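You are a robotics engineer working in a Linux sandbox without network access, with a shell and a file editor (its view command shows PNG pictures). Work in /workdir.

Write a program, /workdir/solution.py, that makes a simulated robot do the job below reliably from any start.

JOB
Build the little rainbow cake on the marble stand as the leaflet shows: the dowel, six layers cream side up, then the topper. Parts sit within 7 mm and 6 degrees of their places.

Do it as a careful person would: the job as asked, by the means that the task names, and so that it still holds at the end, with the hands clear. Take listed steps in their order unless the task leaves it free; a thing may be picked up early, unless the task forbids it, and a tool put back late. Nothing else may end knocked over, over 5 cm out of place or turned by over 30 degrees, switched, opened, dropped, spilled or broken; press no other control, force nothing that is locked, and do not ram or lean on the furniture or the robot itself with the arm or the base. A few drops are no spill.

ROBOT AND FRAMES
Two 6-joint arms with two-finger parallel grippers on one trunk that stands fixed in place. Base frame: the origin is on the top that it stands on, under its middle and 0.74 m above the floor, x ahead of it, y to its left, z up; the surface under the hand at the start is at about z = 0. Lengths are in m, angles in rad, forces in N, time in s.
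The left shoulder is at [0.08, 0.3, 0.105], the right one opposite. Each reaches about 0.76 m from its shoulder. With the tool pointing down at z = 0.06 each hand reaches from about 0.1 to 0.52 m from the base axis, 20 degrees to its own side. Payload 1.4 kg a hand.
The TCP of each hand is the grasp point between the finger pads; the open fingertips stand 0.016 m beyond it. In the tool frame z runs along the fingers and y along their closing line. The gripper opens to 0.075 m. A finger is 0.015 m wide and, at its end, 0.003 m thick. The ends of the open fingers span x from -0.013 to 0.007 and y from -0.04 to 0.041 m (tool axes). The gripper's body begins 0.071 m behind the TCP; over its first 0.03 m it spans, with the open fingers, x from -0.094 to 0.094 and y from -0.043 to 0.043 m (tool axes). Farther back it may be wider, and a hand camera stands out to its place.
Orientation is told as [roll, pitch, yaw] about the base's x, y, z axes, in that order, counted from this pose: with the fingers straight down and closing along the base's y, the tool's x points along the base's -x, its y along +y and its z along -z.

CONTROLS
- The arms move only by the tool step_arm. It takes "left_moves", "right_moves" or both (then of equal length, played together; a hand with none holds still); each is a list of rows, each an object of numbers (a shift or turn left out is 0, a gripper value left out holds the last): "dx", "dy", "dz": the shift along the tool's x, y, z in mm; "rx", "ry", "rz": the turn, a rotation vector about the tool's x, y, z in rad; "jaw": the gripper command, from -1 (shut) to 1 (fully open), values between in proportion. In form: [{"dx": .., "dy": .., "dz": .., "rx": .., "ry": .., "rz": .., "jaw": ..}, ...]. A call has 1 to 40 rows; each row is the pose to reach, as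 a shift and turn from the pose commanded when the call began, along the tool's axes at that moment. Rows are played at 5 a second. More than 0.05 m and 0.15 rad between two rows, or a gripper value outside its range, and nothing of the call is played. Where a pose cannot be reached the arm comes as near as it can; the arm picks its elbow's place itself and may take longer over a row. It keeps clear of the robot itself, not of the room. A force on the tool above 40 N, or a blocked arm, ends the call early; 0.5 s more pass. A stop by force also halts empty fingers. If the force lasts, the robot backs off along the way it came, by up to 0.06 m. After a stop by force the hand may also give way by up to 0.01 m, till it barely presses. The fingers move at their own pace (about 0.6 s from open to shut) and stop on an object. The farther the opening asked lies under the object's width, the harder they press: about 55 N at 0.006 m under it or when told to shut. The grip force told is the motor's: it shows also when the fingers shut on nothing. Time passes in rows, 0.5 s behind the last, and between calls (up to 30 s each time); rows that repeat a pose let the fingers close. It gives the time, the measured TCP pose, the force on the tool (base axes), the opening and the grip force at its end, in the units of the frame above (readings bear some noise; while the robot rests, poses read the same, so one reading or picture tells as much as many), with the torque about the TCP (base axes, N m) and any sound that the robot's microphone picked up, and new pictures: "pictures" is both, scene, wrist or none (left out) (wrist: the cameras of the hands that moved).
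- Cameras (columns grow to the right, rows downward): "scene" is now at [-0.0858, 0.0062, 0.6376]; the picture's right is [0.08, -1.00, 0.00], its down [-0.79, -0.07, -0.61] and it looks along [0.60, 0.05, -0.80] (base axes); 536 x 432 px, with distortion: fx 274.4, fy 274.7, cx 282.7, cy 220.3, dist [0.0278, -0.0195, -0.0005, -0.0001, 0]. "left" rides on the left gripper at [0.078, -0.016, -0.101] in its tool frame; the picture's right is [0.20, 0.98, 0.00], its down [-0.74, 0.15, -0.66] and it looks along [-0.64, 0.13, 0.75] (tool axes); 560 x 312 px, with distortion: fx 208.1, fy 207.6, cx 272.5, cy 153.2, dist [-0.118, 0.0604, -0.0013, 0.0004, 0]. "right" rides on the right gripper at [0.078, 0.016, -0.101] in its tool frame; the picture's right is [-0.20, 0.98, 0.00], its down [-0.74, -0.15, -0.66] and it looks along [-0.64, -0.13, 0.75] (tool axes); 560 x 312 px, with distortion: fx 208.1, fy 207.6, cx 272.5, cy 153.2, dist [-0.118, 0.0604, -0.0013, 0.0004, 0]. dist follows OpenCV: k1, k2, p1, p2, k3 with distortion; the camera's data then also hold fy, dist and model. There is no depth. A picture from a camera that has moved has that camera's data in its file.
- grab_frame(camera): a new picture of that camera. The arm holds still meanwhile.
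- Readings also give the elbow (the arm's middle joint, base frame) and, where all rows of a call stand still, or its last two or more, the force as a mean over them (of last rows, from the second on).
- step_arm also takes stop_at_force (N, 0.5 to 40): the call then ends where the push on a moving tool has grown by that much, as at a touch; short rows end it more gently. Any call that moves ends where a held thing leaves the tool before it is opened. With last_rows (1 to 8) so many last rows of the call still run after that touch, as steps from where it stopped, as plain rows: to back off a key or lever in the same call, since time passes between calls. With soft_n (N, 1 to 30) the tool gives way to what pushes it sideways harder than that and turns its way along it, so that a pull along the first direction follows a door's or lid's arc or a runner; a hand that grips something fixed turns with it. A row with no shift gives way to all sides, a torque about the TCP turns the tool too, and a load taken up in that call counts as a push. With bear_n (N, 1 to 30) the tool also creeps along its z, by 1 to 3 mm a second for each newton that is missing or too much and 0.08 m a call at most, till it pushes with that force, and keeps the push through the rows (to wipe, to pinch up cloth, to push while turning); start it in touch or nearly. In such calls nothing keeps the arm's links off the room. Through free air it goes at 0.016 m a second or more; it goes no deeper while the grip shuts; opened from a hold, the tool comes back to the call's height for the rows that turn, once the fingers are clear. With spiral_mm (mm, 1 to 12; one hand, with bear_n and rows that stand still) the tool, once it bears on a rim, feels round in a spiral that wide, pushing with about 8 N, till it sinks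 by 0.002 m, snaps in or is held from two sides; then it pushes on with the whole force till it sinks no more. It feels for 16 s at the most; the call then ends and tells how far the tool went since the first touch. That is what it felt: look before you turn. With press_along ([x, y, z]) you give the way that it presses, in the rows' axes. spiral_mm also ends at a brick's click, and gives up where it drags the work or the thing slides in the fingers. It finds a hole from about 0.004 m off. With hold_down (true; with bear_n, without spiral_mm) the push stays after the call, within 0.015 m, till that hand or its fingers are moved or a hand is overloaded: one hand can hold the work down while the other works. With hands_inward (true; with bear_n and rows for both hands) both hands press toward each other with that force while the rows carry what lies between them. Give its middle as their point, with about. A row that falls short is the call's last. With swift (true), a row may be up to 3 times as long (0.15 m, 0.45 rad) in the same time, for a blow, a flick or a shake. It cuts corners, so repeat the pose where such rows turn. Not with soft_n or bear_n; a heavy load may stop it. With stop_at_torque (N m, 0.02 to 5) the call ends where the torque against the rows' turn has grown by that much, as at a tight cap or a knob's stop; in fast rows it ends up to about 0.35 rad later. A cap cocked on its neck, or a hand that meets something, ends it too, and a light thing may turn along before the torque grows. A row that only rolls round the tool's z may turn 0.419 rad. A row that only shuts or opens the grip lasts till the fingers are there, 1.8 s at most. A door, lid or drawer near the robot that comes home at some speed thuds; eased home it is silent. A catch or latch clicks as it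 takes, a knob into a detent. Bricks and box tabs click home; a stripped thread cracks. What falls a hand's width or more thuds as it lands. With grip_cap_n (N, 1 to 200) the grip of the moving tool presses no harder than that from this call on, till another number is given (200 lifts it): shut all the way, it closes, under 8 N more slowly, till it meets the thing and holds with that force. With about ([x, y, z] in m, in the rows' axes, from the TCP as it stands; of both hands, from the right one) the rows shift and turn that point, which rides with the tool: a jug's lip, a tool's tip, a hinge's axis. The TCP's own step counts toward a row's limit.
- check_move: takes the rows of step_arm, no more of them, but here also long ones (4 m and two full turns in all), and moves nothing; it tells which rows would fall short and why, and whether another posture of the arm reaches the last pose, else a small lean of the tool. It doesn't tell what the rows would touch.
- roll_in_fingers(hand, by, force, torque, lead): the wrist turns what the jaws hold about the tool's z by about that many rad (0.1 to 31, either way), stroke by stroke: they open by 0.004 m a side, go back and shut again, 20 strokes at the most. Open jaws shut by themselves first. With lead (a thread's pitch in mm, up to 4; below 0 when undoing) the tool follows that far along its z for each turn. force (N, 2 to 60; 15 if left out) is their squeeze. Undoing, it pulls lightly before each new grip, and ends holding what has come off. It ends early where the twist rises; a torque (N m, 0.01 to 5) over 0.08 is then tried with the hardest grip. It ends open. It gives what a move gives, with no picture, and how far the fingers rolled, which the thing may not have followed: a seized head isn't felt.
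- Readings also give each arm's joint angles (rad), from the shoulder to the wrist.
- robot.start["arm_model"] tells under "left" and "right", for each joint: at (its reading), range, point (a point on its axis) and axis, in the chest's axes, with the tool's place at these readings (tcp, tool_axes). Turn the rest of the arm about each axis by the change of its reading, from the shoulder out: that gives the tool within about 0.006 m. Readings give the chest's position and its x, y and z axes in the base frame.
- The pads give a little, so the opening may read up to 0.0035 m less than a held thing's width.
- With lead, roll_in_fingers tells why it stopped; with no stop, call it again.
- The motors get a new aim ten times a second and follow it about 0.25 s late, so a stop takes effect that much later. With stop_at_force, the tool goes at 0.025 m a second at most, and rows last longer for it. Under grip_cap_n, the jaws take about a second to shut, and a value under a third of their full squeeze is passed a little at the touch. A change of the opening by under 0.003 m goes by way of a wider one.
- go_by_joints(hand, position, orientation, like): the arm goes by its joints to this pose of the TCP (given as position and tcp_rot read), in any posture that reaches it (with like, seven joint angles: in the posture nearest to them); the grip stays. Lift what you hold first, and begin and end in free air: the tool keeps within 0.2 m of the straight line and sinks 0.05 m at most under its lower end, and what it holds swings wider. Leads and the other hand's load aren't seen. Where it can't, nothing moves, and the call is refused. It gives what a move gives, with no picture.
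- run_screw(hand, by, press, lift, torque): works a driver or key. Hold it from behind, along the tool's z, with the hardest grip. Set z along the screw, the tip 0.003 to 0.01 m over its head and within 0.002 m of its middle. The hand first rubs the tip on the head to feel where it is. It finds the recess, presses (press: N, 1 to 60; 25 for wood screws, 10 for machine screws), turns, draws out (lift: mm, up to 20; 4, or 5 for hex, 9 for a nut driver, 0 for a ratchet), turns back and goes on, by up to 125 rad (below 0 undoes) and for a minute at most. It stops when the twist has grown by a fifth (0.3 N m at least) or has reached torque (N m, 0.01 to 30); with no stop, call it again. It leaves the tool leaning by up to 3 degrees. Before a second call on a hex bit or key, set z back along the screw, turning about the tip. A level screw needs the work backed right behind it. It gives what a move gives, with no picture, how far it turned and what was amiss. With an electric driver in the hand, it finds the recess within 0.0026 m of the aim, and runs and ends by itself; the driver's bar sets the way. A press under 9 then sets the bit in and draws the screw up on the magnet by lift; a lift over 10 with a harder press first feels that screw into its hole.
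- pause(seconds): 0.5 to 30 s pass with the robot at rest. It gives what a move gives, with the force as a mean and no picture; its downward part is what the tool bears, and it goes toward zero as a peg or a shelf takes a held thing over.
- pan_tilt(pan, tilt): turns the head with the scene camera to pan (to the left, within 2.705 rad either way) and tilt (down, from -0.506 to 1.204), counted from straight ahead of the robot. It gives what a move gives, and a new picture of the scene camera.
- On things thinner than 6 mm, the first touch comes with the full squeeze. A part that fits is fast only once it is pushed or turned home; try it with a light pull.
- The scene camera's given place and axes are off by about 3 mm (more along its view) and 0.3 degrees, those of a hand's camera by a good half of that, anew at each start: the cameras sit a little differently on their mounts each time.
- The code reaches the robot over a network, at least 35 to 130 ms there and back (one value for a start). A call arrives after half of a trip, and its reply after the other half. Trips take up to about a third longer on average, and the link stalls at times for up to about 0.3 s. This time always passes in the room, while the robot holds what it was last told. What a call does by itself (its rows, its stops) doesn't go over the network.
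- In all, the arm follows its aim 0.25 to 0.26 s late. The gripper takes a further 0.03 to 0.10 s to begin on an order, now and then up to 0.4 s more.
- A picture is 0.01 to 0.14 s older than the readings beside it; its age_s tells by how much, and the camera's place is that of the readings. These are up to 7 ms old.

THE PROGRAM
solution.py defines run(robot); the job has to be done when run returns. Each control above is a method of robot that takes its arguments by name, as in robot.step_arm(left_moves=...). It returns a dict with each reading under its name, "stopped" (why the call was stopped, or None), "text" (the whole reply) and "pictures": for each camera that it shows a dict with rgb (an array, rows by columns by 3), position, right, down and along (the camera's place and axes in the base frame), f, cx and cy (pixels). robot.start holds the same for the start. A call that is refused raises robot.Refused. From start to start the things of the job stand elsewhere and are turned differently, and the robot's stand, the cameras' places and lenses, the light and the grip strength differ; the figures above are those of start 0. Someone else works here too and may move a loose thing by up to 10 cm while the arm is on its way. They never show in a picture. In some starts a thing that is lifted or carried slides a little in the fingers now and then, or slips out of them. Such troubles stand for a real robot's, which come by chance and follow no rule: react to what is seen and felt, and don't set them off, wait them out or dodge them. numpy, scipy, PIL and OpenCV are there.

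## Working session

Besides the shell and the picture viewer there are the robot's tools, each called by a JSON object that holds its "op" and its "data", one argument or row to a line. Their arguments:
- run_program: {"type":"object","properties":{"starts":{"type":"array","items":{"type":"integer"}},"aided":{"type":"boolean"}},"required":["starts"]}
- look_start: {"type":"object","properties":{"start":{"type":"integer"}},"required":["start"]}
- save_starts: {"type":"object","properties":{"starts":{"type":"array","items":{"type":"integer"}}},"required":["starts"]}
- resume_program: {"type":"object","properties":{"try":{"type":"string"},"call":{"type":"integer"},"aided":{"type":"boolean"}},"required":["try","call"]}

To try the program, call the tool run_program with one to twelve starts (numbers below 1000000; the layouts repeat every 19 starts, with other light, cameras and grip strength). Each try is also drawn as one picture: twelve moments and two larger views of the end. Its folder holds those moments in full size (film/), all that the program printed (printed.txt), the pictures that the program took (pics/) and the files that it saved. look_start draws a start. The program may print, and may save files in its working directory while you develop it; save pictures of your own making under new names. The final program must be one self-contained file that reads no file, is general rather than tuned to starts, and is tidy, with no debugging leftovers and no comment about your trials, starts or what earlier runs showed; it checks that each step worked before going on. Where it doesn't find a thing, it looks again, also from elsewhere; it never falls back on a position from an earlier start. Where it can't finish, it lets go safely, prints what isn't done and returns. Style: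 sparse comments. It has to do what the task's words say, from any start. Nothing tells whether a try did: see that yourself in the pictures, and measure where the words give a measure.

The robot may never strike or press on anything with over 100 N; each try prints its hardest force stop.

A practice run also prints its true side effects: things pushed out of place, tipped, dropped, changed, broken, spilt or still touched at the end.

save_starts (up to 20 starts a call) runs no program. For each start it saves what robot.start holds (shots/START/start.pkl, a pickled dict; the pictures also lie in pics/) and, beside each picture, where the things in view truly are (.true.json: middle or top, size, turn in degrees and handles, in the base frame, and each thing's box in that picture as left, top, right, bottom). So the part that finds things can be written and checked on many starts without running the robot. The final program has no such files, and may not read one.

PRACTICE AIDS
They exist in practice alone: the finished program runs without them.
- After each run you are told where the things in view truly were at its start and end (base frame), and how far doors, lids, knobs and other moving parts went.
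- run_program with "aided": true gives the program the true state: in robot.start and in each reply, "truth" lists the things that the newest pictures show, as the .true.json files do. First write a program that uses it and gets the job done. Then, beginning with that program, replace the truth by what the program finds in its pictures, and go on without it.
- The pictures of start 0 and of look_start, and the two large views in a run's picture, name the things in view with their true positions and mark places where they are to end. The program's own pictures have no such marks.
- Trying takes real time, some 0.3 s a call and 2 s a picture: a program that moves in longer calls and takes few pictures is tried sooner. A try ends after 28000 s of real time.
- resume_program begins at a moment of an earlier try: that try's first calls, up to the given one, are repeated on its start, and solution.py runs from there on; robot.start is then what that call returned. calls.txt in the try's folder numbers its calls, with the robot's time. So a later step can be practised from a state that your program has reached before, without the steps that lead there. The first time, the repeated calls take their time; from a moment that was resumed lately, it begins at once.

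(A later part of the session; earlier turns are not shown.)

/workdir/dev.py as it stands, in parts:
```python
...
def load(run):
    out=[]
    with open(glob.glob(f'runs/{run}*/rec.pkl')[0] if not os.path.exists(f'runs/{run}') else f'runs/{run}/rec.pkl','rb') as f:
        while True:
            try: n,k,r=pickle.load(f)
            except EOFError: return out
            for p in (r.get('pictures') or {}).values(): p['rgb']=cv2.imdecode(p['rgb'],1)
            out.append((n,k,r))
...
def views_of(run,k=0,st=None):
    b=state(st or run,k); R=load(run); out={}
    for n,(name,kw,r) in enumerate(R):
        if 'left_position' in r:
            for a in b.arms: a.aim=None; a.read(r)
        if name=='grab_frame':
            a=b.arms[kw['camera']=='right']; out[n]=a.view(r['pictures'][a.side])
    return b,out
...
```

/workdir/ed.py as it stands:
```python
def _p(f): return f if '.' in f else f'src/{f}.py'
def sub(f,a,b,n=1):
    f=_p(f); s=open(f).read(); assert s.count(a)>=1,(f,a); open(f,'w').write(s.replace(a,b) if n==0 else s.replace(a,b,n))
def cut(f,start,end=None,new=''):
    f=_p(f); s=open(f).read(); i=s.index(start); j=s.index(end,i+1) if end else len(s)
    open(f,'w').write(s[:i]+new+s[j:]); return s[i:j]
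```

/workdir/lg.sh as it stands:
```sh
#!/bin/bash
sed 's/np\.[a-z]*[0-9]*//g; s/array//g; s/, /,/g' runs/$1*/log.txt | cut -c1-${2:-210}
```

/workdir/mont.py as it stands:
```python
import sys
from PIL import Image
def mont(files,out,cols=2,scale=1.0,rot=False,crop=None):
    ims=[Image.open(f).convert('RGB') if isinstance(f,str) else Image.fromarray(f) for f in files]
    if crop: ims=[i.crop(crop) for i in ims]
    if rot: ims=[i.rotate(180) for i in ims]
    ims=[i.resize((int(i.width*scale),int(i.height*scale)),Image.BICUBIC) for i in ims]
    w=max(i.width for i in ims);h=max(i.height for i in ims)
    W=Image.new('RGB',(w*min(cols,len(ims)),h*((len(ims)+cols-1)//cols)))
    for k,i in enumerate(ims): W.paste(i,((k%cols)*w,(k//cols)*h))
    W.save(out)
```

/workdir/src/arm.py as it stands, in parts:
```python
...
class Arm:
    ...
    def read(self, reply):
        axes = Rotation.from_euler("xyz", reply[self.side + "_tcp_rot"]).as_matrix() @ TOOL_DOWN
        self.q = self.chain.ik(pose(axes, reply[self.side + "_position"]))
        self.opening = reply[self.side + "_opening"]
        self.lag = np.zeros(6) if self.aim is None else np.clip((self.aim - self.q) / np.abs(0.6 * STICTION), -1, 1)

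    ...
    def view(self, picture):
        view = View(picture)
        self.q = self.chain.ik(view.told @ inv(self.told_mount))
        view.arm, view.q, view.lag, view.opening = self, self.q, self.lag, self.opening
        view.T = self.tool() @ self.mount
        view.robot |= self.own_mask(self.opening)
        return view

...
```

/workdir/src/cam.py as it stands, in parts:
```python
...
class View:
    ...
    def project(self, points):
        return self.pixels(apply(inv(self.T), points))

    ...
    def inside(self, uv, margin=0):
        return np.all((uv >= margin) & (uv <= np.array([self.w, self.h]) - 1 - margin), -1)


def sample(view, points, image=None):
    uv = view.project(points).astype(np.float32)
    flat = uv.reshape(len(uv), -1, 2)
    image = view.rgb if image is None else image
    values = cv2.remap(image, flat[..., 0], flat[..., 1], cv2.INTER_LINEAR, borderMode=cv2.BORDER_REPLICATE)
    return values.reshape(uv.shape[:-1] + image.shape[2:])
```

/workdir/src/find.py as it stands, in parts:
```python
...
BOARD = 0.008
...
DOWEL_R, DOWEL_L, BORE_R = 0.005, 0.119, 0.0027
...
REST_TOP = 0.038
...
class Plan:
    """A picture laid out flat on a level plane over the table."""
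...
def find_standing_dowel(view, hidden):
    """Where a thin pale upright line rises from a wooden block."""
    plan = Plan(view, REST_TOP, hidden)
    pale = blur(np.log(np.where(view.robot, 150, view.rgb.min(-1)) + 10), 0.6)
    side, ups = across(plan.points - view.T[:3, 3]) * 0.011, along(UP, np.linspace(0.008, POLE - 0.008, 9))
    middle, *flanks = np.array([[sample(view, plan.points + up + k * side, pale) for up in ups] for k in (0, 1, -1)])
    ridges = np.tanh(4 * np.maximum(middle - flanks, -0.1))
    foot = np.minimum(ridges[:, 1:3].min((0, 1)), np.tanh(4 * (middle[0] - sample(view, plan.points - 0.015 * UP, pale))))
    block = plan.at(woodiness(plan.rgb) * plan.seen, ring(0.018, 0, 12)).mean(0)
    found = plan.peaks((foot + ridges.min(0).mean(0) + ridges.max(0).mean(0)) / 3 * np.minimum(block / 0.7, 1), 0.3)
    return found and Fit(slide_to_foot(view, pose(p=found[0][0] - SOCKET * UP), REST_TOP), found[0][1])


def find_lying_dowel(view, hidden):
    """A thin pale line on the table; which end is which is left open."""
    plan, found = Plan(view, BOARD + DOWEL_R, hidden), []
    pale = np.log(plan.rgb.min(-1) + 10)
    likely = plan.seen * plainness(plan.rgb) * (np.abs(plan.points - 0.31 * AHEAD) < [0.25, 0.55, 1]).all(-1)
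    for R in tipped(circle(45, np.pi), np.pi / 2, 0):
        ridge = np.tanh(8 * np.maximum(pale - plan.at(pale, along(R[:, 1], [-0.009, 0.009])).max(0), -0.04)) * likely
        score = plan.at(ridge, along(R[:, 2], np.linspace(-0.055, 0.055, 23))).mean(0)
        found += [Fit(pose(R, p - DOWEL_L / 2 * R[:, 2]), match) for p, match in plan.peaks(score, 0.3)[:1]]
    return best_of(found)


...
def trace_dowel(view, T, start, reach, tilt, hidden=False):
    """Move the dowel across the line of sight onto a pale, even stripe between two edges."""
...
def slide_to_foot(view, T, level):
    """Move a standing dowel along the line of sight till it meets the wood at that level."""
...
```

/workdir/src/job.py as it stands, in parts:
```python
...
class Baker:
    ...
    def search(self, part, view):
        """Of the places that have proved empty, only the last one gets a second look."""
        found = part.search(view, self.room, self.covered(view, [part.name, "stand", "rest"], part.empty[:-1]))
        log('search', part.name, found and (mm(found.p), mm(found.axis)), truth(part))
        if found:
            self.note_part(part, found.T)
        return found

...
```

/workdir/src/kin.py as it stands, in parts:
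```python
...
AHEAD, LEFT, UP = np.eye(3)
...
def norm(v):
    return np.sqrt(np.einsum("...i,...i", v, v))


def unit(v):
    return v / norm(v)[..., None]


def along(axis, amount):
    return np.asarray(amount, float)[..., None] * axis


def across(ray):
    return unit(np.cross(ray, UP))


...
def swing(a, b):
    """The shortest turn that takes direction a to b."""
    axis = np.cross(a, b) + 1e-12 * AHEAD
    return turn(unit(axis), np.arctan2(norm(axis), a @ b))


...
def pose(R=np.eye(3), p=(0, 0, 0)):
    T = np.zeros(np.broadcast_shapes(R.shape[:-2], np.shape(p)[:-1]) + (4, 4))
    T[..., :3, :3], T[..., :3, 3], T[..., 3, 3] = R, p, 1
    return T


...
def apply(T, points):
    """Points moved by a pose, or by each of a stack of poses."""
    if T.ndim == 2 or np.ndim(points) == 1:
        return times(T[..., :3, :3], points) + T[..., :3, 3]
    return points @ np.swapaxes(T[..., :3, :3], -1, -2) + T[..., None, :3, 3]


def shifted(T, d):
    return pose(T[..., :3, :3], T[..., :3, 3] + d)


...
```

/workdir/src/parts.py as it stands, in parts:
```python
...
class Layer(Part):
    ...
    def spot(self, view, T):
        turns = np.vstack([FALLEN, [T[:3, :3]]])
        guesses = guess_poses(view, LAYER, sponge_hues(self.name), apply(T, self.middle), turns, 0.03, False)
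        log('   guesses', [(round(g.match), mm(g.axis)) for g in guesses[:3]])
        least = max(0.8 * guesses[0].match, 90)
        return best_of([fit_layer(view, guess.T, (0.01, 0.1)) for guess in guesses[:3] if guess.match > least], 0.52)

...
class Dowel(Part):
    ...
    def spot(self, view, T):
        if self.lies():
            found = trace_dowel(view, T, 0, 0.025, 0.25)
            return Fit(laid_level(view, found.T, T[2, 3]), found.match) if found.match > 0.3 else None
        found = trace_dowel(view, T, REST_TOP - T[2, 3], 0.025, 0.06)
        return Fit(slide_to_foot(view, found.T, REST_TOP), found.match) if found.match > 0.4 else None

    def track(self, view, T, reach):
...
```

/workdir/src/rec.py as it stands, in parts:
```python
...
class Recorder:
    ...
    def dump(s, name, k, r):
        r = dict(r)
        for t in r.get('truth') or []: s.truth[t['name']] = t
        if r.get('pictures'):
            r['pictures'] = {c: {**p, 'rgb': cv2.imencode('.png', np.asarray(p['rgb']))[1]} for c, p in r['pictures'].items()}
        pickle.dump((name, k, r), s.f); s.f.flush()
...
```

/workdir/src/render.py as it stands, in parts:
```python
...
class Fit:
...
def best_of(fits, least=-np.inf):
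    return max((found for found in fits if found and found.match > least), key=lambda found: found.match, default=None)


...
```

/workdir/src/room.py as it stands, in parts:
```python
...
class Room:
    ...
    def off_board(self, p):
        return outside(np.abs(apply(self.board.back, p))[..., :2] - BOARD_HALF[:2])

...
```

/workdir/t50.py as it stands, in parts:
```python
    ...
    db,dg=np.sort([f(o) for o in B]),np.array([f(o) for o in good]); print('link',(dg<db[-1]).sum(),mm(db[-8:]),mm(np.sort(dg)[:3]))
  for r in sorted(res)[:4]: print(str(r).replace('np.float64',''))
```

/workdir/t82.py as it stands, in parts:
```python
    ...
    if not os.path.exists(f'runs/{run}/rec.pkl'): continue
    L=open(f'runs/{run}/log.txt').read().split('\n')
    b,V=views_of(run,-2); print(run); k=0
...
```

```bash
cd /workdir && sed -i 's|/ 3 \* np.minimum(block / 0.7, 1), 0.3)|/ 3 * np.minimum(block / 0.7, 1), 0.58)|' src/find.py && cat > t100.py <<'E'
from dev import *
import re
def log(*a): pass
C=pickle.load(open('spot_dowel.pkl','rb')) if os.path.exists('spot_dowel.pkl') else {}
for f in sorted(glob.glob('runs/*/log.txt')):
    run=f.split('/')[1]
    if run<'028' or run in C or not os.path.exists(f'runs/{run}/rec.pkl'): continue
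    L=open(f).read().split('\n'); ns=[]
    for l in L:
        if 'opening' in l or 'TROUBLE' in l or 'resume' in l: break
        m=re.match(r'\[(\d+) \d+s\] (spot|at grasp)',l)
        if m: ns.append((int(m.group(1)),m.group(2),l))
    C[run]=[]
    if not ns: continue
    b,V=views_of(run,0)
    for n,k,l in ns:
        v=V[n]; v.arm=None; v.rgb=v.rgb.astype(np.float16)
        t=re.search(r"TRUE', \[(-?\d+), (-?\d+), (-?\d+)",l)
        if t: C[run].append((n,k,v,np.array([int(x) for x in t.groups()])/1000))
pickle.dump(C,open('spot_dowel.pkl','wb'))
rows=[]
for run,v in C.items():
    for n,k,v,t in v:
        v.rgb=v.rgb.astype(np.float32); ray=unit((t-v.T[:3,3])*[1,1,0]); r=[]
        for d in (-0.025,0,0.02):
            T=pose(p=t*[1,1,0]+0.0145*UP+d*ray); f=trace_dowel(v,T,REST_TOP-T[2,3],0.025,0.06); g=slide_to_foot(v,f.T,REST_TOP)
            r+=[f.match,(g[:3,3]-t)@ray*1000,(g[:3,3]-t)@across(ray)*1000]
        for s in (-0.045,0.045): r.append(trace_dowel(v,pose(p=t*[1,1,0]+0.0145*UP+s*across(ray)),0.0235,0.025,0.06).match)
        rows.append(r)
        if min(r[0:9:3])<0.5 or max(r[9:])>0.2 or np.ptp(r[1:9:3])>4: print(run,n,k,np.round(r,2))
print(len(rows),np.mean(rows,0),np.min(rows,0),np.max(rows,0),sep='\n')
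E
time python3 t100.py
```

```text
028_start19 14 spot [ 0.18 -1.27 -5.01  0.96  0.56 -6.05  0.52  0.47 -6.31 -0.51 -0.79]
028_start19 16 at grasp [-0.21  2.04 -8.12  1.26  2.52 -7.37  0.6   2.35 -8.3  -0.41 -0.62]
028_start21 14 spot [  0.32 -37.2    2.58   0.81  -2.77   4.51   0.45  -2.75   4.53  -0.72  -0.95]
028_start21 16 at grasp [ -0.03 -43.11   2.16   1.33  -7.9    2.56   0.49  -6.97   4.01  -0.39  -0.55]
028_start23 14 spot [  0.07 -25.     0.74   0.9    3.76   2.66   0.65   3.86   2.95  -0.52  -0.87]
028_start23 16 at grasp [-0.21  2.03  1.02  1.01  3.83  1.2   1.04  3.46  0.62 -0.41 -0.52]
028_start24 14 spot [ 0.3  -1.17  4.05  0.99 -1.7   5.2   0.58 -1.52  6.07 -0.46 -0.83]
028_start24 16 at grasp [-0.27 -1.63  1.96  0.94 -1.3   2.74  0.35 -1.47  1.74 -0.43 -0.54]
028_start25 14 spot [ -0.08 -25.    -1.79   0.94   5.92  -3.28   0.84   5.8   -2.81  -0.33  -0.53]
028_start25 16 at grasp [ -0.38 -25.    -1.51   0.57   4.87  -3.59   1.14   4.79  -3.24  -0.37  -0.54]
028_start26 14 spot [ -0.   -25.    -0.99   0.77   4.92   0.28   0.62   4.71   0.24  -0.58  -0.87]
028_start26 16 at grasp [-0.38  1.48 -2.18  0.76  4.42 -1.89  1.06  4.22 -1.81 -0.42 -0.56]
028_start28 14 spot [  0.17 -25.     4.49   0.86   2.69   6.94   0.59   2.76   6.97  -0.72  -0.96]
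028_start28 16 at grasp [ -0.27 -25.     5.54   1.14   4.39   6.03   0.72   4.89   4.78  -0.67  -0.63]
028_start30 14 spot [ -0.19 -25.    -2.79   0.88   6.93  -2.05   0.59   6.66  -1.81  -0.63  -0.85]
028_start30 16 at grasp [ -0.43 -25.    -2.14   1.04   6.89  -4.09   0.85   6.85  -4.65  -0.45  -0.57]
028_start33 14 spot [  0.12 -25.    -2.26   0.83   5.49  -1.24   0.61   5.94  -1.52  -0.62  -0.5 ]
028_start33 16 spot [  0.01 -25.    -3.19   0.86   5.04  -1.96   0.62   5.41  -1.93  -0.66  -0.5 ]
028_start33 18 at grasp [-0.24  1.19 -2.3   1.13  4.38 -3.17  0.94  4.35 -3.24 -0.46 -0.28]
028_start35 14 spot [ 0.22 -2.39  3.22  0.81 -2.63  4.53  0.55 -2.59  4.9  -0.88 -0.94]
028_start35 16 at grasp [-0.17 -5.32  2.67  1.02 -5.09  3.05  1.12 -5.39  2.84 -0.51 -0.58]
029_start39 14 spot [ 0.08 -0.69 -1.44  0.84  0.57 -2.42  0.52  0.62 -2.82 -0.34 -0.76]
029_start39 16 at grasp [-0.24  0.43 -3.5   1.12  0.64 -4.44  0.79  0.31 -4.72 -0.35 -0.54]
029_start41 14 spot [ -0.11 -25.     1.69   0.93   7.77   2.96   0.76   7.78   3.16  -0.6   -0.94]
029_start41 16 at grasp [ -0.45 -25.    -0.39   0.81   6.95   0.55   0.52   7.32   0.54  -0.41  -0.59]
029_start42 14 spot [  0.03 -25.     3.     0.86   9.64   4.24   0.77   9.25   4.37  -0.59  -0.89]
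029_start42 16 at grasp [ -0.33 -25.     2.2    0.94   9.55   3.14   1.02   9.79   2.92  -0.48  -0.58]
029_start44 14 spot [ -0.09 -25.     0.79   0.85   9.94  -0.45   0.72   9.5   -0.27  -0.39  -0.66]
029_start44 16 at grasp [ -0.41 -25.    -0.56   0.59  10.44  -2.03   1.11  10.2   -1.8   -0.33  -0.61]
029_start46 14 spot [ 0.26 -0.62 -4.36  0.9  -0.   -3.46  0.6  -0.26 -3.24 -0.65 -0.74]
029_start46 16 at grasp [-0.16 -1.76 -4.61  1.35 -1.3  -5.35  0.42 -1.38 -6.34 -0.44 -0.49]
029_start48 14 spot [ -0.11 -25.     2.74   0.96   4.86   0.47   0.65   4.96   1.31  -0.54  -0.93]
029_start48 16 at grasp [ -0.33 -25.    -2.37   1.18   3.64  -2.31   0.73   3.41  -2.32  -0.4   -0.55]
029_start50 14 spot [ 0.22  0.45 -7.24  0.86  3.   -6.94  0.61  2.62 -7.08 -0.73 -0.81]
029_start50 16 spot [  0.04 -25.    -6.09   0.97   3.87  -8.26   0.73   3.97  -8.08  -0.72  -0.61]
029_start50 18 at grasp [-0.45  1.95 -9.19  0.69  4.48 -9.46  0.52  4.62 -9.36 -0.47 -0.63]
029_start53 14 spot [ -0.   -25.    -1.26   0.93   6.13  -2.66   0.74   6.07  -2.67  -0.64  -0.94]
029_start53 16 at grasp [ -0.38 -25.    -4.     1.14   9.19  -4.73   0.78   8.86  -5.09  -0.5   -0.63]
029_start53 18 at grasp [ -0.35 -25.    -2.94   1.12   8.94  -4.63   0.69   9.12  -5.49  -0.47  -0.65]
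030_start40 14 spot [ 0.39  0.41  1.33  0.82  0.59  1.63  0.57  1.02  1.53 -0.63 -0.91]
030_start40 16 at grasp [ 0.01 -3.6  -1.78  1.15 -3.77 -0.51  0.74 -3.35  1.41 -0.47 -0.53]
030_start45 14 spot [ -0.18 -25.     2.57   0.79   6.98   2.49   0.66   7.1    2.5   -0.6   -0.88]
030_start45 16 at grasp [ -0.38 -25.     2.34   0.8    4.4    2.26   0.98   4.85   1.91  -0.45  -0.52]
030_start47 14 spot [  0.   -25.     1.6    0.89   4.83   3.16   0.64   4.95   4.05  -0.73  -0.96]
030_start47 16 at grasp [ -0.35 -25.    -7.87   1.2    5.83   1.22   0.63   5.75   0.49  -0.46  -0.59]
030_start48 14 spot [ -0.12 -25.     0.16   0.92   6.29   1.36   0.67   6.1    1.82  -0.52  -0.93]
030_start48 16 at grasp [ -0.37 -25.    -1.71   1.11   4.62  -1.04   0.74   4.59  -1.19  -0.42  -0.56]
030_start49 14 spot [ -0.09 -25.    -0.73   0.88   5.54   0.66   0.57   5.41   1.09  -0.67  -0.85]
030_start49 16 at grasp [ -0.49 -25.    -0.91   0.84   6.83  -1.4    0.58   6.95  -2.16  -0.46  -0.53]
030_start51 14 spot [ -0.04 -25.    -4.31   0.87   8.48  -4.01   0.74   8.48  -3.98  -0.6   -0.61]
030_start51 16 at grasp [ -0.42 -25.    -4.07   0.68   9.04  -7.17   1.2    9.02  -7.04  -0.52  -0.58]
030_start52 14 spot [ 0.14  0.14  1.06  0.94  3.58  2.84  0.57  3.87  2.94 -0.68 -0.45]
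030_start52 16 at grasp [-0.23  2.4   1.96  1.21  3.21  0.6   0.76  2.74  0.66 -0.47 -0.25]
030_start54 14 spot [ 0.27 -2.8   7.09  0.88 -2.08  7.87  0.55 -2.28  7.85 -0.82 -0.9 ]
030_start54 16 at grasp [-0.19 -5.74  7.14  1.05 -5.43  6.39  0.86 -5.36  6.08 -0.6  -0.57]
033_start101 14 spot [  0.04 -25.    -0.34   0.76   5.9   -1.31   0.56   5.84  -1.37  -0.44  -0.56]
033_start101 16 at grasp [ -0.3  -25.    -1.59   0.73   5.77  -2.73   1.09   5.88  -2.42  -0.3   -0.52]
033_start106 14 spot [ -0.01 -25.     3.24   0.76   6.47   5.8    0.56   6.56   5.43  -0.59  -0.81]
033_start106 16 at grasp [ -0.38 -25.     2.4    0.83   9.18   3.7    1.06   8.88   3.54  -0.48  -0.57]
033_start107 14 spot [ 0.3   0.03 -4.58  0.84 -0.   -3.03  0.54  0.3  -2.67 -0.75 -0.68]
033_start107 16 spot [ 0.17 -1.38 -5.56  0.96  1.11 -4.14  0.63  1.03 -4.04 -0.71 -0.57]
033_start107 18 at grasp [-0.19  2.86 -5.24  1.11  3.25 -5.1   0.98  3.69 -4.7  -0.43 -0.41]
033_start107 20 at grasp [-0.26  1.42 -6.21  1.14  3.76 -5.64  0.83  3.71 -4.86 -0.46 -0.42]
033_start110 14 spot [ -0.21 -25.    -2.23   0.83  13.06  -1.94   0.91  13.18  -1.34  -0.62  -0.92]
033_start110 16 at grasp [ -0.62 -25.    -3.53   0.51  14.3   -2.74   0.65  14.15  -3.32  -0.45  -0.66]
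033_start110 18 at grasp [ -0.65 -25.     0.14   0.49  13.78  -2.53   0.61  14.34  -2.33  -0.47  -0.68]
034_start110 14 spot [ -0.17 -25.    -2.17   0.87  10.11  -1.55   0.81  10.43  -1.17  -0.61  -0.91]
034_start110 16 at grasp [ -0.56 -25.    -0.47   0.7   10.77  -1.96   0.62  10.51  -1.85  -0.43  -0.63]
034_start111 14 spot [ 0.16 -6.49  6.85  0.91 -6.5   8.4   0.51 20.   10.04 -0.79 -0.85]
034_start111 16 at grasp [ -0.14 -11.05   6.09   1.1  -11.57   6.6    0.51  20.     7.53  -0.59  -0.49]
034_start111 18 at grasp [ -0.11 -11.47   7.62   1.08 -11.74   6.6    0.52  20.     7.63  -0.53  -0.49]
034_start112 14 spot [ -0.14 -25.     0.44   0.68  10.75   2.14   0.64  10.35   2.35  -0.51  -1.  ]
034_start112 16 at grasp [ -0.48 -25.    -0.09   0.5   11.32  -0.65   1.23  11.2   -0.14  -0.46  -0.66]
034_start113 14 spot [ 0.37 -3.61  2.31  0.91 -3.65  3.19  0.34 -3.04  2.06 -0.7  -0.92]
034_start113 16 at grasp [ 0.12 -4.38 -0.33  1.05 -4.97  0.75  0.65 -4.37 -0.24 -0.43 -0.49]
034_start114 14 spot [ 0.25 -1.43 -0.54  0.9  -0.55 -1.62  0.47 -0.9  -2.3  -0.41 -0.85]
034_start114 16 at grasp [-0.21  1.32 -3.88  1.23  1.28 -3.12  0.6   1.37 -4.18 -0.4  -0.55]
034_start115 14 spot [-0.04  0.34 -2.67  0.87  2.99 -4.13  0.63  3.21 -4.31 -0.29 -0.74]
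034_start115 16 at grasp [ -0.25 -25.   -12.96   1.     0.64  -4.74   0.88   0.12  -5.16  -0.18  -0.54]
034_start116 14 spot [ 0.34 -1.71  0.67  0.64 -1.75  2.32  0.39 -1.56  2.58 -0.65 -0.87]
034_start116 16 at grasp [  0.05 -36.8    1.24   0.82  -2.54   0.48   0.3   -2.3    1.66  -0.43  -0.58]
034_start117 14 spot [ 0.17 -0.77 -0.52  1.05 -0.58  0.84  0.68 -0.77  1.29 -0.7  -0.85]
034_start117 16 at grasp [-0.11 -2.12 -2.11  1.38 -1.96 -1.24  0.57 -2.21 -2.04 -0.43 -0.51]
034_start118 14 spot [ 0.18 -1.21 -1.27  1.06 -0.    0.31  0.67  0.44  0.63 -0.53 -0.78]
034_start118 16 at grasp [-0.15 -1.81 -1.68  1.26 -1.88 -0.92  0.77 -1.92 -1.66 -0.37 -0.5 ]
034_start119 14 spot [ 0.18 -1.55 -3.02  1.05 -0.   -1.49  0.68  0.15 -0.85 -0.54 -0.85]
034_start119 16 at grasp [-0.18 -1.91 -3.99  1.2  -1.22 -3.25  0.73 -1.37 -3.45 -0.45 -0.6 ]
034_start120 14 spot [ -0.11 -25.    -4.13   0.78   8.24  -3.7    0.69   8.23  -3.37  -0.41  -0.61]
034_start120 16 at grasp [ -0.39 -25.    -2.66   0.57   8.14  -5.08   1.14   8.1   -4.68  -0.35  -0.58]
034_start121 14 spot [  0.02 -25.    -0.23   0.93   3.33   1.71   0.62   3.33   2.23  -0.48  -0.79]
034_start121 16 at grasp [-0.24  2.03 -0.38  1.04  4.49  0.7   0.76  4.59  1.34 -0.38 -0.52]
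035_start122 17 spot [ 0.44 -5.81  0.39  0.97 -5.99  1.4   0.52 -5.79  2.05 -0.66 -0.7 ]
035_start122 19 at grasp [-0.   -4.28 -0.04  1.3  -4.66 -0.77  0.49 -4.65 -1.26 -0.4  -0.42]
035_start122 21 at grasp [-0.01 -5.09 -1.34  1.24 -5.75 -0.49  0.51 -5.59  0.25 -0.44 -0.46]
035_start123 17 spot [  0.03 -25.    -0.83   0.99   2.72   1.35   0.7    2.61   1.12  -0.8   -0.93]
035_start123 19 at grasp [ -0.28 -25.    -8.79   1.32   4.47  -0.6    0.62   4.65  -1.78  -0.49  -0.61]
035_start124 17 spot [  0.11 -25.     3.8    0.91   0.46   6.36   0.4    0.37   6.42  -0.53  -0.84]
035_start124 19 at grasp [-0.17 -2.93  4.22  0.94 -2.58  4.89  0.41 -2.22  6.07 -0.45 -0.51]
035_start125 17 spot [  0.18 -25.    -2.09   0.84   3.23  -1.73   0.62   3.31  -1.19  -0.74  -0.82]
035_start125 19 at grasp [-0.41  2.55 -4.62  0.79  5.93 -3.79  0.65  6.13 -5.3  -0.45 -0.52]
035_start126 17 spot [ -0.05 -25.    -1.49   0.96   7.06  -2.7    0.75   6.98  -2.78  -0.71  -0.62]
035_start126 19 at grasp [ -0.54 -25.    -5.47   0.75   9.31  -5.58   0.44   9.43  -4.52  -0.41  -0.54]
035_start126 21 at grasp [ -0.51 -25.     4.46   0.77   8.88  -6.04   0.44   9.3   -4.87  -0.46  -0.62]
035_start127 17 spot [  0.02 -25.     3.96   0.73   7.36   4.55   0.58   7.01   4.65  -0.55  -0.64]
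035_start127 19 at grasp [ -0.48 -25.     2.51   0.72  11.25   3.06   0.58  11.39   3.66  -0.46  -0.43]
035_start127 21 at grasp [ -0.39 -25.     2.16   0.84  10.64   2.71   0.95  11.2    3.04  -0.51  -0.42]
035_start128 17 spot [ 0.15  1.46  2.16  0.8   1.29  0.45  0.63  1.88 -0.39 -0.57 -0.42]
035_start129 17 spot [ -0.04 -25.    -4.42   0.97   6.19  -3.08   0.74   6.47  -2.82  -0.66  -0.91]
035_start129 19 at grasp [ -0.53 -25.    -4.36   0.82   8.59  -5.2    0.51   8.75  -6.    -0.46  -0.61]
035_start129 21 at grasp [ -0.53 -25.    -4.26   0.84   8.17  -5.13   0.36   8.07  -5.2   -0.45  -0.69]
035_start130 17 spot [ 0.3  -5.26 10.73  0.79 -4.82 11.38  0.43 -3.71 10.8  -0.81 -0.48]
035_start130 19 at grasp [-0.1  -9.34 10.7   1.05 -9.97 10.18  0.87 -7.91 10.14 -0.68 -0.23]
035_start131 17 spot [  0.   -25.    -0.17   0.95   7.53   1.94   0.69   7.28   1.82  -0.33  -0.87]
035_start131 19 at grasp [ -0.44 -25.    -1.1    0.93  10.88  -0.41   0.4   11.03   0.2   -0.46  -0.61]
035_start131 21 at grasp [ -0.52 -25.    -1.4    0.89  10.51  -0.74   0.33  10.71   0.24  -0.44  -0.59]
035_start132 17 spot [  0.21 -25.     4.71   0.74   2.63   7.54   0.42   2.58   7.4   -0.68  -0.94]
035_start132 19 at grasp [-0.04  1.04  4.33  0.76  1.24  4.7   0.47  1.35  6.05 -0.54 -0.6 ]
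035_start133 17 spot [ 0.07 -1.45 -2.73  0.83  1.67 -3.81  0.54  1.58 -3.96 -0.46 -0.85]
035_start133 19 at grasp [-0.28  0.87 -6.3   1.19  1.24 -5.58  0.56  0.9  -6.7  -0.41 -0.62]
119
[ -0.1152 -15.1489  -0.6232   0.9249   3.3587  -0.24     0.6683   4.1741  -0.1848  -0.5216  -0.6608]
[ -0.6506 -43.1092 -12.9579   0.4854 -11.7384  -9.4567   0.3043  -7.9132  -9.365   -0.8822  -1.0032]
[ 0.4389  2.8645 10.7317  1.3824 14.303  11.3785  1.2252 20.     10.8048 -0.1824 -0.2313]
real	2m10.207s
user	2m8.773s
sys	0m1.118s
```

```bash
cd /workdir && python3 - <<'E'
from ed import *
sub('parts','''        found = trace_dowel(view, T, REST_TOP - T[2, 3], 0.025, 0.06)
        return Fit(slide_to_foot(view, found.T, REST_TOP), found.match) if found.match > 0.4 else None
''','''        depths = along(np.cross(UP, across(T[:3, 3] - view.T[:3, 3])), np.linspace(-0.03, 0.03, 7))
        found = best_of([trace_dowel(view, guess, REST_TOP - T[2, 3], 0.025, 0.06) for guess in shifted(T, depths)], 0.4)
        return found and Fit(slide_to_foot(view, found.T, REST_TOP), found.match)
''')
cut('t100.py','rows=[]',None,'''rows=[]
D=Dowel('dowel',0)
for run,v in C.items():
    for n,k,v,t in v:
        v.rgb=v.rgb.astype(np.float32); ray=unit((t-v.T[:3,3])*[1,1,0]); r=[]
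        for d in (-0.025*ray,0,0.02*ray,-0.05*across(ray),0.05*across(ray)):
            D.T=T=pose(p=t*[1,1,0]+0.0145*UP+d); f=D.spot(v,T)
            r+=[f.match,(f.p-t)@ray*1000] if f else [0,99]
        rows.append(r)
        if min(r[0:6:2])<0.5 or max(r[6::2])>0.2 or np.ptp(r[1:6:2])>4: print(run,n,k,np.round(r,2))
print(len(rows),np.mean(rows,0),np.min(rows,0),np.max(rows,0),sep='\\n')
''')
E
time python3 t100.py | tail -20
```

```text
119
[ 1.0172  3.3203  1.0261  3.3609  1.0261  3.3609  0.     99.      0.     99.    ]
[  0.6818 -11.4737   0.6685 -11.7184   0.6685 -11.7184   0.      99.       0.      99.    ]
[ 1.4646 14.4492  1.3857 14.4078  1.3857 14.4078  0.     99.      0.     99.    ]
real	0m47.991s
user	0m45.344s
sys	0m2.600s
```

```bash
cd /workdir && grep -H "\] ends" runs/*/log.txt | sed 's/runs\///; s/\/log.txt//' | cut -c1-80 | head -30; ls runs | tr '\n' ' '
```

```text
029_start39:[29 70s] ends right -0.81 0.94 0.11
029_start44:[36 90s] ends right -0.75 1.04 0.09
029_start46:[38 92s] ends left 0.73 1.06 0.3
029_start46:[47 146s] ends left 0.72 1.05 0.36
029_start46:[56 202s] ends left 0.74 1.06 0.34
029_start46:[65 259s] ends left 0.74 1.03 0.23
029_start46:[74 313s] ends left 0.85 1.1 0.34
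029_start46:[83 370s] ends left 0.73 1.06 0.45
029_start46:[92 426s] ends left 0.73 1.06 0.41
029_start46:[101 484s] ends left 0.74 1.06 0.31
029_start46:[110 538s] ends left 0.73 1.08 0.37
029_start46:[119 571s] ends left 0.74 1.08 0.28
029_start48:[38 88s] ends right -0.77 1.07 0.29
029_start48:[125 304s] ends right 0.59 1.06 0.09
029_start50:[40 89s] ends right -0.77 1.1 0.14
029_start53:[31 75s] ends right -0.84 0.99 0.15
029_start53:[87 241s] ends right -0.74 1.02 0.47
030_start48:[30 66s] ends left 0.83 0.66 0.43
030_start48:[108 271s] ends right 0.63 1.06 0.09
030_start49:[30 70s] ends left 0.82 0.94 0.44
030_start52:[30 68s] ends right -0.77 1.17 0.08
030_start52:[48 123s] ends right -0.78 1.1 0.08
030_start54:[92 231s] ends right 0.6 0.28 0.0
035_start128:[24 49s] ends right -0.7 0.43 -0.02
035_start128:[42 100s] ends right -0.69 0.46 -0.02
035_start128:[62 190s] ends left 0.8 0.51 0.01
035_start128:[79 321s] ends right -0.7 0.5 -0.02
002_start1 003_start0 004_start0 005_start8 006_start8 007_start14 007_start3 007_start8 008_start11 008_start16 008_start2 009_start4 009_start8 010_start4 010_start8 011_start4 011_start8 012_start8 013_start8 014_start8 015_start8 016_start21 016_start23 017_start21 017_start23 018_start19 018_start24 019_start19 019_start24 020_start21 020_start23 020_start30 020_start35 021_start20 021_start22 021_start25 021_start38 022_start38 023_start20 023_start22 023_start38 023_start43 024_start38 025_start26 025_start27 025_start28 025_start29 025_start31 025_start32 025_start33 025_start34 025_start36 025_start37 026_start33 027_start33 028_start19 028_start21 028_start23 028_start24 028_start25 028_start26 028_start28 028_start30 028_start33 028_start35 029_start39 029_start41 029_start42 029_start44 029_start46 029_start48 029_start50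 029_start53 030_start40 030_start45 030_start47 030_start48 030_start49 030_start51 030_start52 030_start54 031_start51 032_start100 032_start101 032_start102 032_start103 032_start104 032_start105 032_start106 032_start107 032_start108 032_start109 033_start101 033_start106 033_start107 033_start110 034_start110 034_start111 034_start112 034_start113 034_start114 034_start115 034_start116 034_start117 034_start118 034_start119 034_start120 034_start121 035_start122 035_start123 035_start124 035_start125 035_start126 035_start127 035_start128 035_start129 035_start130 035_start131 035_start132 035_start133 
```

```bash
cd /workdir && cat > t101.py <<'E'
from dev import *
import re
def log(*a): pass
for run in '029_start39 029_start44 029_start48 029_start50 029_start53 030_start48 030_start49 030_start52 035_start128'.split():
    L=open(f'runs/{run}/log.txt').read().replace('np.float64','').replace('np.float32','').split('\n'); b,V=views_of(run,0); out=[]
    for l in L:
        m=re.match(r'\[(\d+) \d+s\] (?:spot \[.*?\] \(|at grasp )(\[.*?\]),? (\[.*?\])',l)
        if 'choose' in l: name=l.split()[3]
        if m and name=='dowel':
            p,a=(np.array(eval(m.group(k)))/1000 for k in (2,3))
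            if abs(a[2])>0.5: continue
            v=V[int(m.group(1))]; T=pose(swing(UP,a),p); f=trace_dowel(v,T,0,0.025,0.25)
            side=unit(np.cross(f.axis,f.p-v.T[:3,3])); pts=apply(f.T,along(UP,np.linspace(0.01,0.11,21)))
            own,*fl=(np.log(sample(v,pts+k*0.009*side).min(-1)+10) for k in (0,1,-1))
            free=(sample(v,pts,v.robot*1.0)<0.5)&v.inside(v.project(pts))
            out.append((round(float(f.match),2),round(float(np.median((own-np.max(fl,0))[free])),2)))
    print(run,out[:12])
E
time python3 t101.py
```

```text
029_start39 [(0.87, 0.1), (0.79, 0.13)]
029_start44 [(1.12, 0.36), (1.09, 0.41), (1.1, 0.41), (1.09, 0.39)]
029_start48 [(1.12, 0.37), (1.07, 0.14), (1.15, 0.69), (1.21, 0.71), (0.77, 0.74), (0.76, 0.74), (0.75, 0.75), (0.75, 0.74), (1.21, 0.76), (1.36, 0.76)]
029_start50 [(1.16, 0.77), (1.29, 0.69)]
029_start53 [(1.01, 0.32), (1.04, 0.23), (1.06, 0.49), (0.93, 0.36), (0.4, 0.35), (0.37, 0.38), (0.43, 0.39), (1.2, 0.37), (1.29, 0.41), (1.23, 0.72), (1.15, 0.8)]
030_start48 [(1.13, 0.44), (0.73, 0.37), (1.27, 0.78), (1.27, 0.73), (1.14, 0.77), (0.93, 0.78), (0.91, 0.77), (0.91, 0.76), (0.9, 0.78), (1.22, 0.72), (1.29, 0.72)]
030_start49 [(1.23, 0.35), (0.75, 0.35), (0.71, 0.37)]
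030_start52 [(1.01, 0.27), (1.02, 0.25), (1.18, 0.33), (1.05, 0.32), (1.22, 0.33), (0.55, 0.34)]
035_start128 [(0.46, -0.01), (0.38, 0.02), (0.39, -0.01), (0.38, 0.01), (0.44, -0.01), (0.39, 0.01), (0.41, 0.01), (0.4, -0.0), (0.67, 0.24), (0.6, 0.11), (0.7, 0.1), (0.4, 0.01)]
real	0m19.605s
user	0m19.331s
sys	0m0.240s
```

```bash
cd /workdir && python3 - <<'E'
from ed import *
sub('find','def find_lying_dowel(view, hidden):\n    """A thin pale line on the table; which end is which is left open."""','def find_lying_dowel(view, room, hidden):\n    """A thin pale line on the table that is not the board\'s edge; which end is which is left open."""')
sub('find','Plan(view, BOARD + DOWEL_R, hidden), []','Plan(view, BOARD, hidden), []')
sub('find','''[0.25, 0.55, 1]).all(-1)
''','''[0.25, 0.55, 1]).all(-1)
    likely *= np.abs(room.off_board(plan.points)) > 0.008
''')
sub('parts','find_lying_dowel(view, hidden)','find_lying_dowel(view, room, hidden)')
E
./lg.sh 035_start122 200 | grep -v "new place" | awk '/choose topper/{f=1} f' | head -60; ./lg.sh 035_start131 200 | grep -B9 -A3 TROUBLE
```

```text
[167 318s] choose topper left 1.1 lean 0.89 width [75.0,5.6] q [1.1349 0.586  1.5116 0.1219 1.6361 0.0348]
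[170 325s]    guesses [(145,[0.0,0.0,1000.0]),(145,[0.0,-0.0,1000.0]),(126,[0.0,0.0,1000.0])]
[170 325s] spot [-0.1,0.3,-0.6] ([309.7,-219.5,6.7],[-2.7,60.2,998.2],(0.85)) was [308.0,-214.9,8.0] ('TRUE',[313,-211,39],0,-53.0)
[170 325s] choose topper left 0.43 lean 0.89 width [75.0,5.6] q [1.1591 0.6073 1.478  0.1424 1.7392 0.1201]
[172 335s]       topper 169 [-0.0,-0.0,0.0] 0.87
[172 335s]    pin 15.3 -0.01 2.0 15.5
[172 335s] at grasp [309.8,-214.7,7.4] [3.5,2.4,1000.0] 0.87 off [5.1,0.4,-0.4] lag [0.9,0.1,-3.3,-1.7,-1.2,-1.3] ('TRUE',[313,-211,39],0,-53.0)
[174 340s]       topper 162 [-0.0,-0.0,0.0] 0.88
[174 340s]    pin 17.6 0.01 2.5 16.5
[174 340s] at grasp [309.5,-215.8,6.9] [13.4,11.6,999.8] 0.88 off [-0.0,-0.7,0.9] lag [0.2,-3.4,-4.0,-2.8,-0.1,-0.0] ('TRUE',[313,-211,39],0,-53.0)
[175 342s] opening 4.9 ('TRUE',[314,-210,39],0,-53.0)
[176 344s] seat cost 0.23 layover inf
[176 344s] viewpoint right 444 [0.2,0.19,0.3,-0.5,0.18] room 38.3 cos -0.18
[179 350s]       topper 93 [-0.0,-0.0,0.0] 0.81
[179 350s]    pin 14.8 0.0 2.0 16.0
[179 350s]    left held [397.6,-54.4,163.6] [26.8,2.2,999.6] 0.81 mouth [390.0,-52.6,138.2] [0.0,0.0,1000.0] 0.0
[180 350s]       topper 173 [0.0,-0.0,0.0] 0.84
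[180 350s]    pin 14.3 0.07 -2.5 18.0
[180 350s]    right held [384.7,-58.9,167.3] [-16.4,35.6,999.2] 0.84 mouth [388.7,-53.7,134.2] [0.0,0.0,1000.0] 0.81
[180 350s]    resid 1.0
[180 350s] offset [3.6,3.5,28.9] miss [6.2,1.1] axis [-0.8,27.2] mouth [394.0,-57.9,133.4] ('TRUE',[397,-49,198],1,-57.0) ('TRUE',[395,-52,78],0,-65.0)
[182 355s]       topper 84 [-0.0,-0.0,0.0] 0.79
[182 355s]    pin 14.5 0.0 3.0 16.0
[182 355s]    left held [395.7,-60.6,140.6] [2.1,-6.6,1000.0] 0.79 mouth [388.3,-51.8,138.8] [0.0,0.0,1000.0] 0.81
[183 355s]       topper 140 [0.0,-0.0,0.0] 0.87
[183 355s]    pin 21.4 0.01 -1.0 16.0
[183 355s]    right held [383.7,-55.8,145.6] [23.6,-30.7,999.3] 0.87 mouth [388.6,-53.6,134.1] [0.0,0.0,1000.0] 0.8
[183 355s]    resid 0.1
[183 355s] offset [-1.4,1.8,9.6] miss [-0.9,1.3] axis [13.5,-18.0] mouth [397.1,-62.4,130.9] ('TRUE',[394,-52,177],3,-57.0) ('TRUE',[395,-52,78],0,-65.0)
[185 361s]       topper 102 [-0.0,-0.0,0.0] 0.76
[185 361s]    pin 12.4 0.01 3.0 17.0
[185 361s]    left held [398.8,-64.6,137.3] [10.2,0.6,999.9] 0.76 mouth [388.0,-52.0,138.7] [0.0,0.0,1000.0] 0.81
[186 361s]       topper 36 [0.0,-0.0,0.0] 0.81
[186 361s] TROUBLE topper the right hand does not see it in the fingers ('TRUE',[394,-52,175],2,-57.0) 
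[186 361s] CHECKPOINT
[192 373s] stock ([335.0,-42.5,4.0],(0.74)) [586.3,227.5,134.5] ([387.5,-57.5,42.0],(0.65))
[192 373s] seat cost 0.22 layover inf
[192 373s] viewpoint right 444 [0.2,0.19,0.3,-0.5,0.18] room 40.6 cos -0.17
[195 383s]       topper 96 [-0.0,-0.0,0.0] 0.77
[195 383s]    pin 12.4 -0.01 4.0 18.0
[195 383s]    left held [387.3,-44.6,168.4] [9.8,-27.2,999.6] 0.77 mouth [387.9,-51.8,136.4] [0.0,0.0,1000.0] 0.84
[196 383s]       topper 156 [0.0,-0.0,0.0] 0.82
[196 383s]    pin 27.7 -0.01 0.0 21.0
[196 383s]    right held [372.6,-36.1,174.4] [37.2,-51.4,998.0] 0.82 mouth [388.0,-52.9,134.5] [0.0,0.0,1000.0] 0.81
[196 383s]    resid 5.5
[196 383s] offset [-11.6,21.1,37.9] miss [-8.2,17.8] axis [26.7,-37.3] mouth [398.9,-65.7,123.6] ('TRUE',[383,-34,207],3,-57.0) ('TRUE',[395,-52,78],0,-65.0)
[198 389s]       topper 100 [-0.0,-0.0,0.0] 0.77
[198 389s]    pin 14.3 0.0 4.5 19.0
[198 389s]    left held [396.9,-63.0,138.7] [9.7,5.2,999.9] 0.77 mouth [388.4,-51.5,139.0] [0.0,0.0,1000.0] 0.81
[199 389s]       topper 48 [0.0,-0.0,0.0] 0.86
[199 389s]    pin 21.8 0.01 -1.0 16.5
[199 389s]    right held [382.2,-55.0,145.5] [12.2,-0.6,999.9] 0.86 mouth [387.7,-52.8,134.3] [0.0,0.0,1000.0] 0.79
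[199 389s]    resid -0.9
[199 389s] offset [-2.4,1.3,9.6] miss [-1.9,0.9] axis [8.9,0.6] mouth [399.3,-64.3,130.2] ('TRUE',[392,-51,177],1,-57.0) ('TRUE',[395,-52,78],0,-65.0)
[201 394s]       topper 99 [-0.0,-0.0,0.0] 0.73
[201 394s]    pin 13.3 0.0 4.0 18.5
[201 394s]    left held [401.0,-65.0,137.5] [-3.2,-2.3,1000.0] 0.73 mouth [388.8,-51.9,138.5] [0.0,0.0,1000.0] 0.81
[202 394s]       topper -7 [0.0,-0.0,0.0] 0.77
[202 394s] TROUBLE topper the right hand does not see it in the fingers ('TRUE',[395,-52,176],1,-57.0) 
[202 394s] CHECKPOINT
[37 69s] confirm left [2.3,0.0,2.3] ('TRUE',[361,-51,78],0,-64.0)
[37 69s] CHECKPOINT
[37 69s] choose purple right 0.72 lean 0.47 width [75.0,56.0] q [ 1.2933 -0.0192  2.3302  0.3679  1.6382 -0.4048]
[39 73s] spot [0.9,0.0,-1.6] ([172.6,-5.5,9.8],[-247.6,-15.2,968.7],0.0) was [168.9,-5.4,6.4] ('TRUE',[168,-4,15],16,169.0)
[39 73s] choose purple right 0.05 lean 0.47 width [75.0,56.0] q [ 1.3067 -0.0603  2.3565  0.333   1.6715 -0.4078]
[41 81s] at grasp [173.1,-3.7,10.1] [-236.2,19.0,971.5] 0.8 off [-5.0,-3.9,6.2] lag [-5.9,10.7,2.5,-41.0,2.3,-2.2] ('TRUE',[168,-4,15],16,169.0)
[43 87s] at grasp [171.9,-3.1,10.2] [-234.5,20.6,971.9] 0.79 off [-4.5,-3.7,5.6] lag [-6.2,11.9,7.6,-53.9,8.7,2.1] ('TRUE',[168,-4,15],16,169.0)
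[45 93s] at grasp [172.7,-3.6,10.2] [-236.0,20.0,971.5] 0.79 off [-4.8,-3.8,5.8] lag [-4.6,17.7,5.1,-52.2,6.0,-1.0] ('TRUE',[168,-4,15],16,169.0)
[47 98s] at grasp [172.4,-3.3,10.0] [-235.3,19.0,971.7] 0.78 off [-4.7,-3.7,5.8] lag [-5.6,17.2,9.2,-55.8,9.1,0.4] ('TRUE',[168,-4,15],16,169.0)
[47 98s] TROUBLE purple the fingers do not get round it ('TRUE',[168,-4,15],16,169.0) 
[47 98s] CHECKPOINT
[54 112s] stock ([332.5,-47.5,4.0],(0.53)) [581.2,262.5,134.5] ([355.0,-55.0,42.0],(0.8))
[54 112s] search purple ([166.6,-6.2,10.3],[-127.0,69.4,989.5]) ('TRUE',[168,-4,15],16,169.0)
```

```bash
cd /workdir && cat > t102.py <<'E'
import glob,re,sys,numpy as np
for f in sorted(glob.glob('runs/03[45]*/log.txt')):
    L=open(f).read().split('\n'); name=None; out={}; own=None
    for l in L:
        m=re.search(r'choose (\w+) (\w+).*width \[[\d.]+, ([\d.]+)',l)
        if m: name,side,w=m.groups()
        m=re.search(r'(\w+) held .* mouth (\[.*?\]) \[.*?\] ([-\d.]+)',l)
        if m and m.group(1)==side: own=np.array(eval(m.group(2))) if float(m.group(3))>0 else None
        m=re.search(r'\] offset .* mouth (\[.*?\])',l)
        if m and own is not None:
            d=np.array(eval(m.group(1)))-own; out.setdefault(name,[]).append(int(round(np.linalg.norm(d)*-np.sign(d[2]))))
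    print(f.split('/')[1],w,{k:v for k,v in out.items() if k in('topper','red','dowel')})
E
python3 t102.py
```

```text
034_start110 49.0 {'dowel': [-2, 1, -1], 'red': [6, 5, 6], 'topper': [7, 9, -1, -4]}
034_start111 49.0 {'dowel': [-4, 1], 'red': [6], 'topper': [-3, -4, -4]}
034_start112 5.6 {'dowel': [-1, -1, 0], 'red': [4, 5, 5, 4], 'topper': [-16, -4, -3, -4, -3]}
034_start113 49.0 {'dowel': [-4, 3, 0, -1, 1, -1], 'red': [8, 8, 8], 'topper': [-2, -1]}
034_start114 49.0 {'dowel': [1, -2, 1], 'red': [3, 2, 1], 'topper': [-7, -4, -4, -3, -4]}
034_start115 5.6 {'dowel': [0, -3], 'red': [-1, -1], 'topper': [-3, -3]}
034_start116 5.6 {'dowel': [-3, 3, 0], 'red': [2, 3], 'topper': [-7, -5]}
034_start117 49.0 {'dowel': [-3, 1, 0, 0], 'red': [4, 5, 4], 'topper': [-1, -2, -2, -3, -2, -2]}
034_start118 5.6 {'dowel': [-3, 0, 1, -1], 'red': [7, 7], 'topper': [-11, -7]}
034_start119 5.6 {'dowel': [-1, -1, 0, 0], 'red': [4, 4, 4], 'topper': [-5, -2, -3]}
034_start120 49.0 {'dowel': [-4, 1, 0, 0], 'red': [1, 2, 0], 'topper': [-2, -3, -2, -1, -1, -2, -2, -1]}
034_start121 49.0 {'dowel': [0, -2, -1], 'red': [4], 'topper': [1, -3, -3, -3]}
035_start122 5.6 {'dowel': [-1, 2, -2], 'red': [4, 3], 'topper': [16, 22, 19, -3, -3, 0]}
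035_start123 49.0 {'dowel': [-1, 1, -1], 'red': [4, 5], 'topper': [-5, -5, -3]}
035_start124 5.6 {'dowel': [-2, 0], 'red': [3, 4], 'topper': [-9, -3, -4, -8, -6, -2]}
035_start125 49.0 {'dowel': [3, 0, -1], 'red': [-2, -1], 'topper': [-5, -6, -4, -2, -2]}
035_start126 49.0 {'dowel': [-4, -4, 0], 'red': [5, 6], 'topper': [-1, 0, -1, -1, 1]}
035_start127 5.6 {'dowel': [-1, -1], 'red': [1, 2, 1], 'topper': [-9, -5, -6]}
035_start128 10.0 {}
035_start129 49.0 {'dowel': [1, -3, 1, 0, 0], 'red': [4], 'topper': [-1, -3, -3, -5, -5]}
035_start130 49.0 {'dowel': [-1, -3], 'red': [5, 5, 5, 5, 4, 5], 'topper': [-3, -5, -4]}
035_start131 5.6 {'dowel': [3, -3], 'red': [3, 3], 'topper': [-18, -1, 0]}
035_start132 49.0 {'dowel': [-4, 2], 'red': [9, 8, 8, 8], 'topper': [-2, -4]}
035_start133 5.6 {'dowel': [0, -1, -1], 'red': [3, 3], 'topper': [-15, -12, -17, -17, -17, -17, -18, -17, -22, -29, -23, -19, -18]}
```

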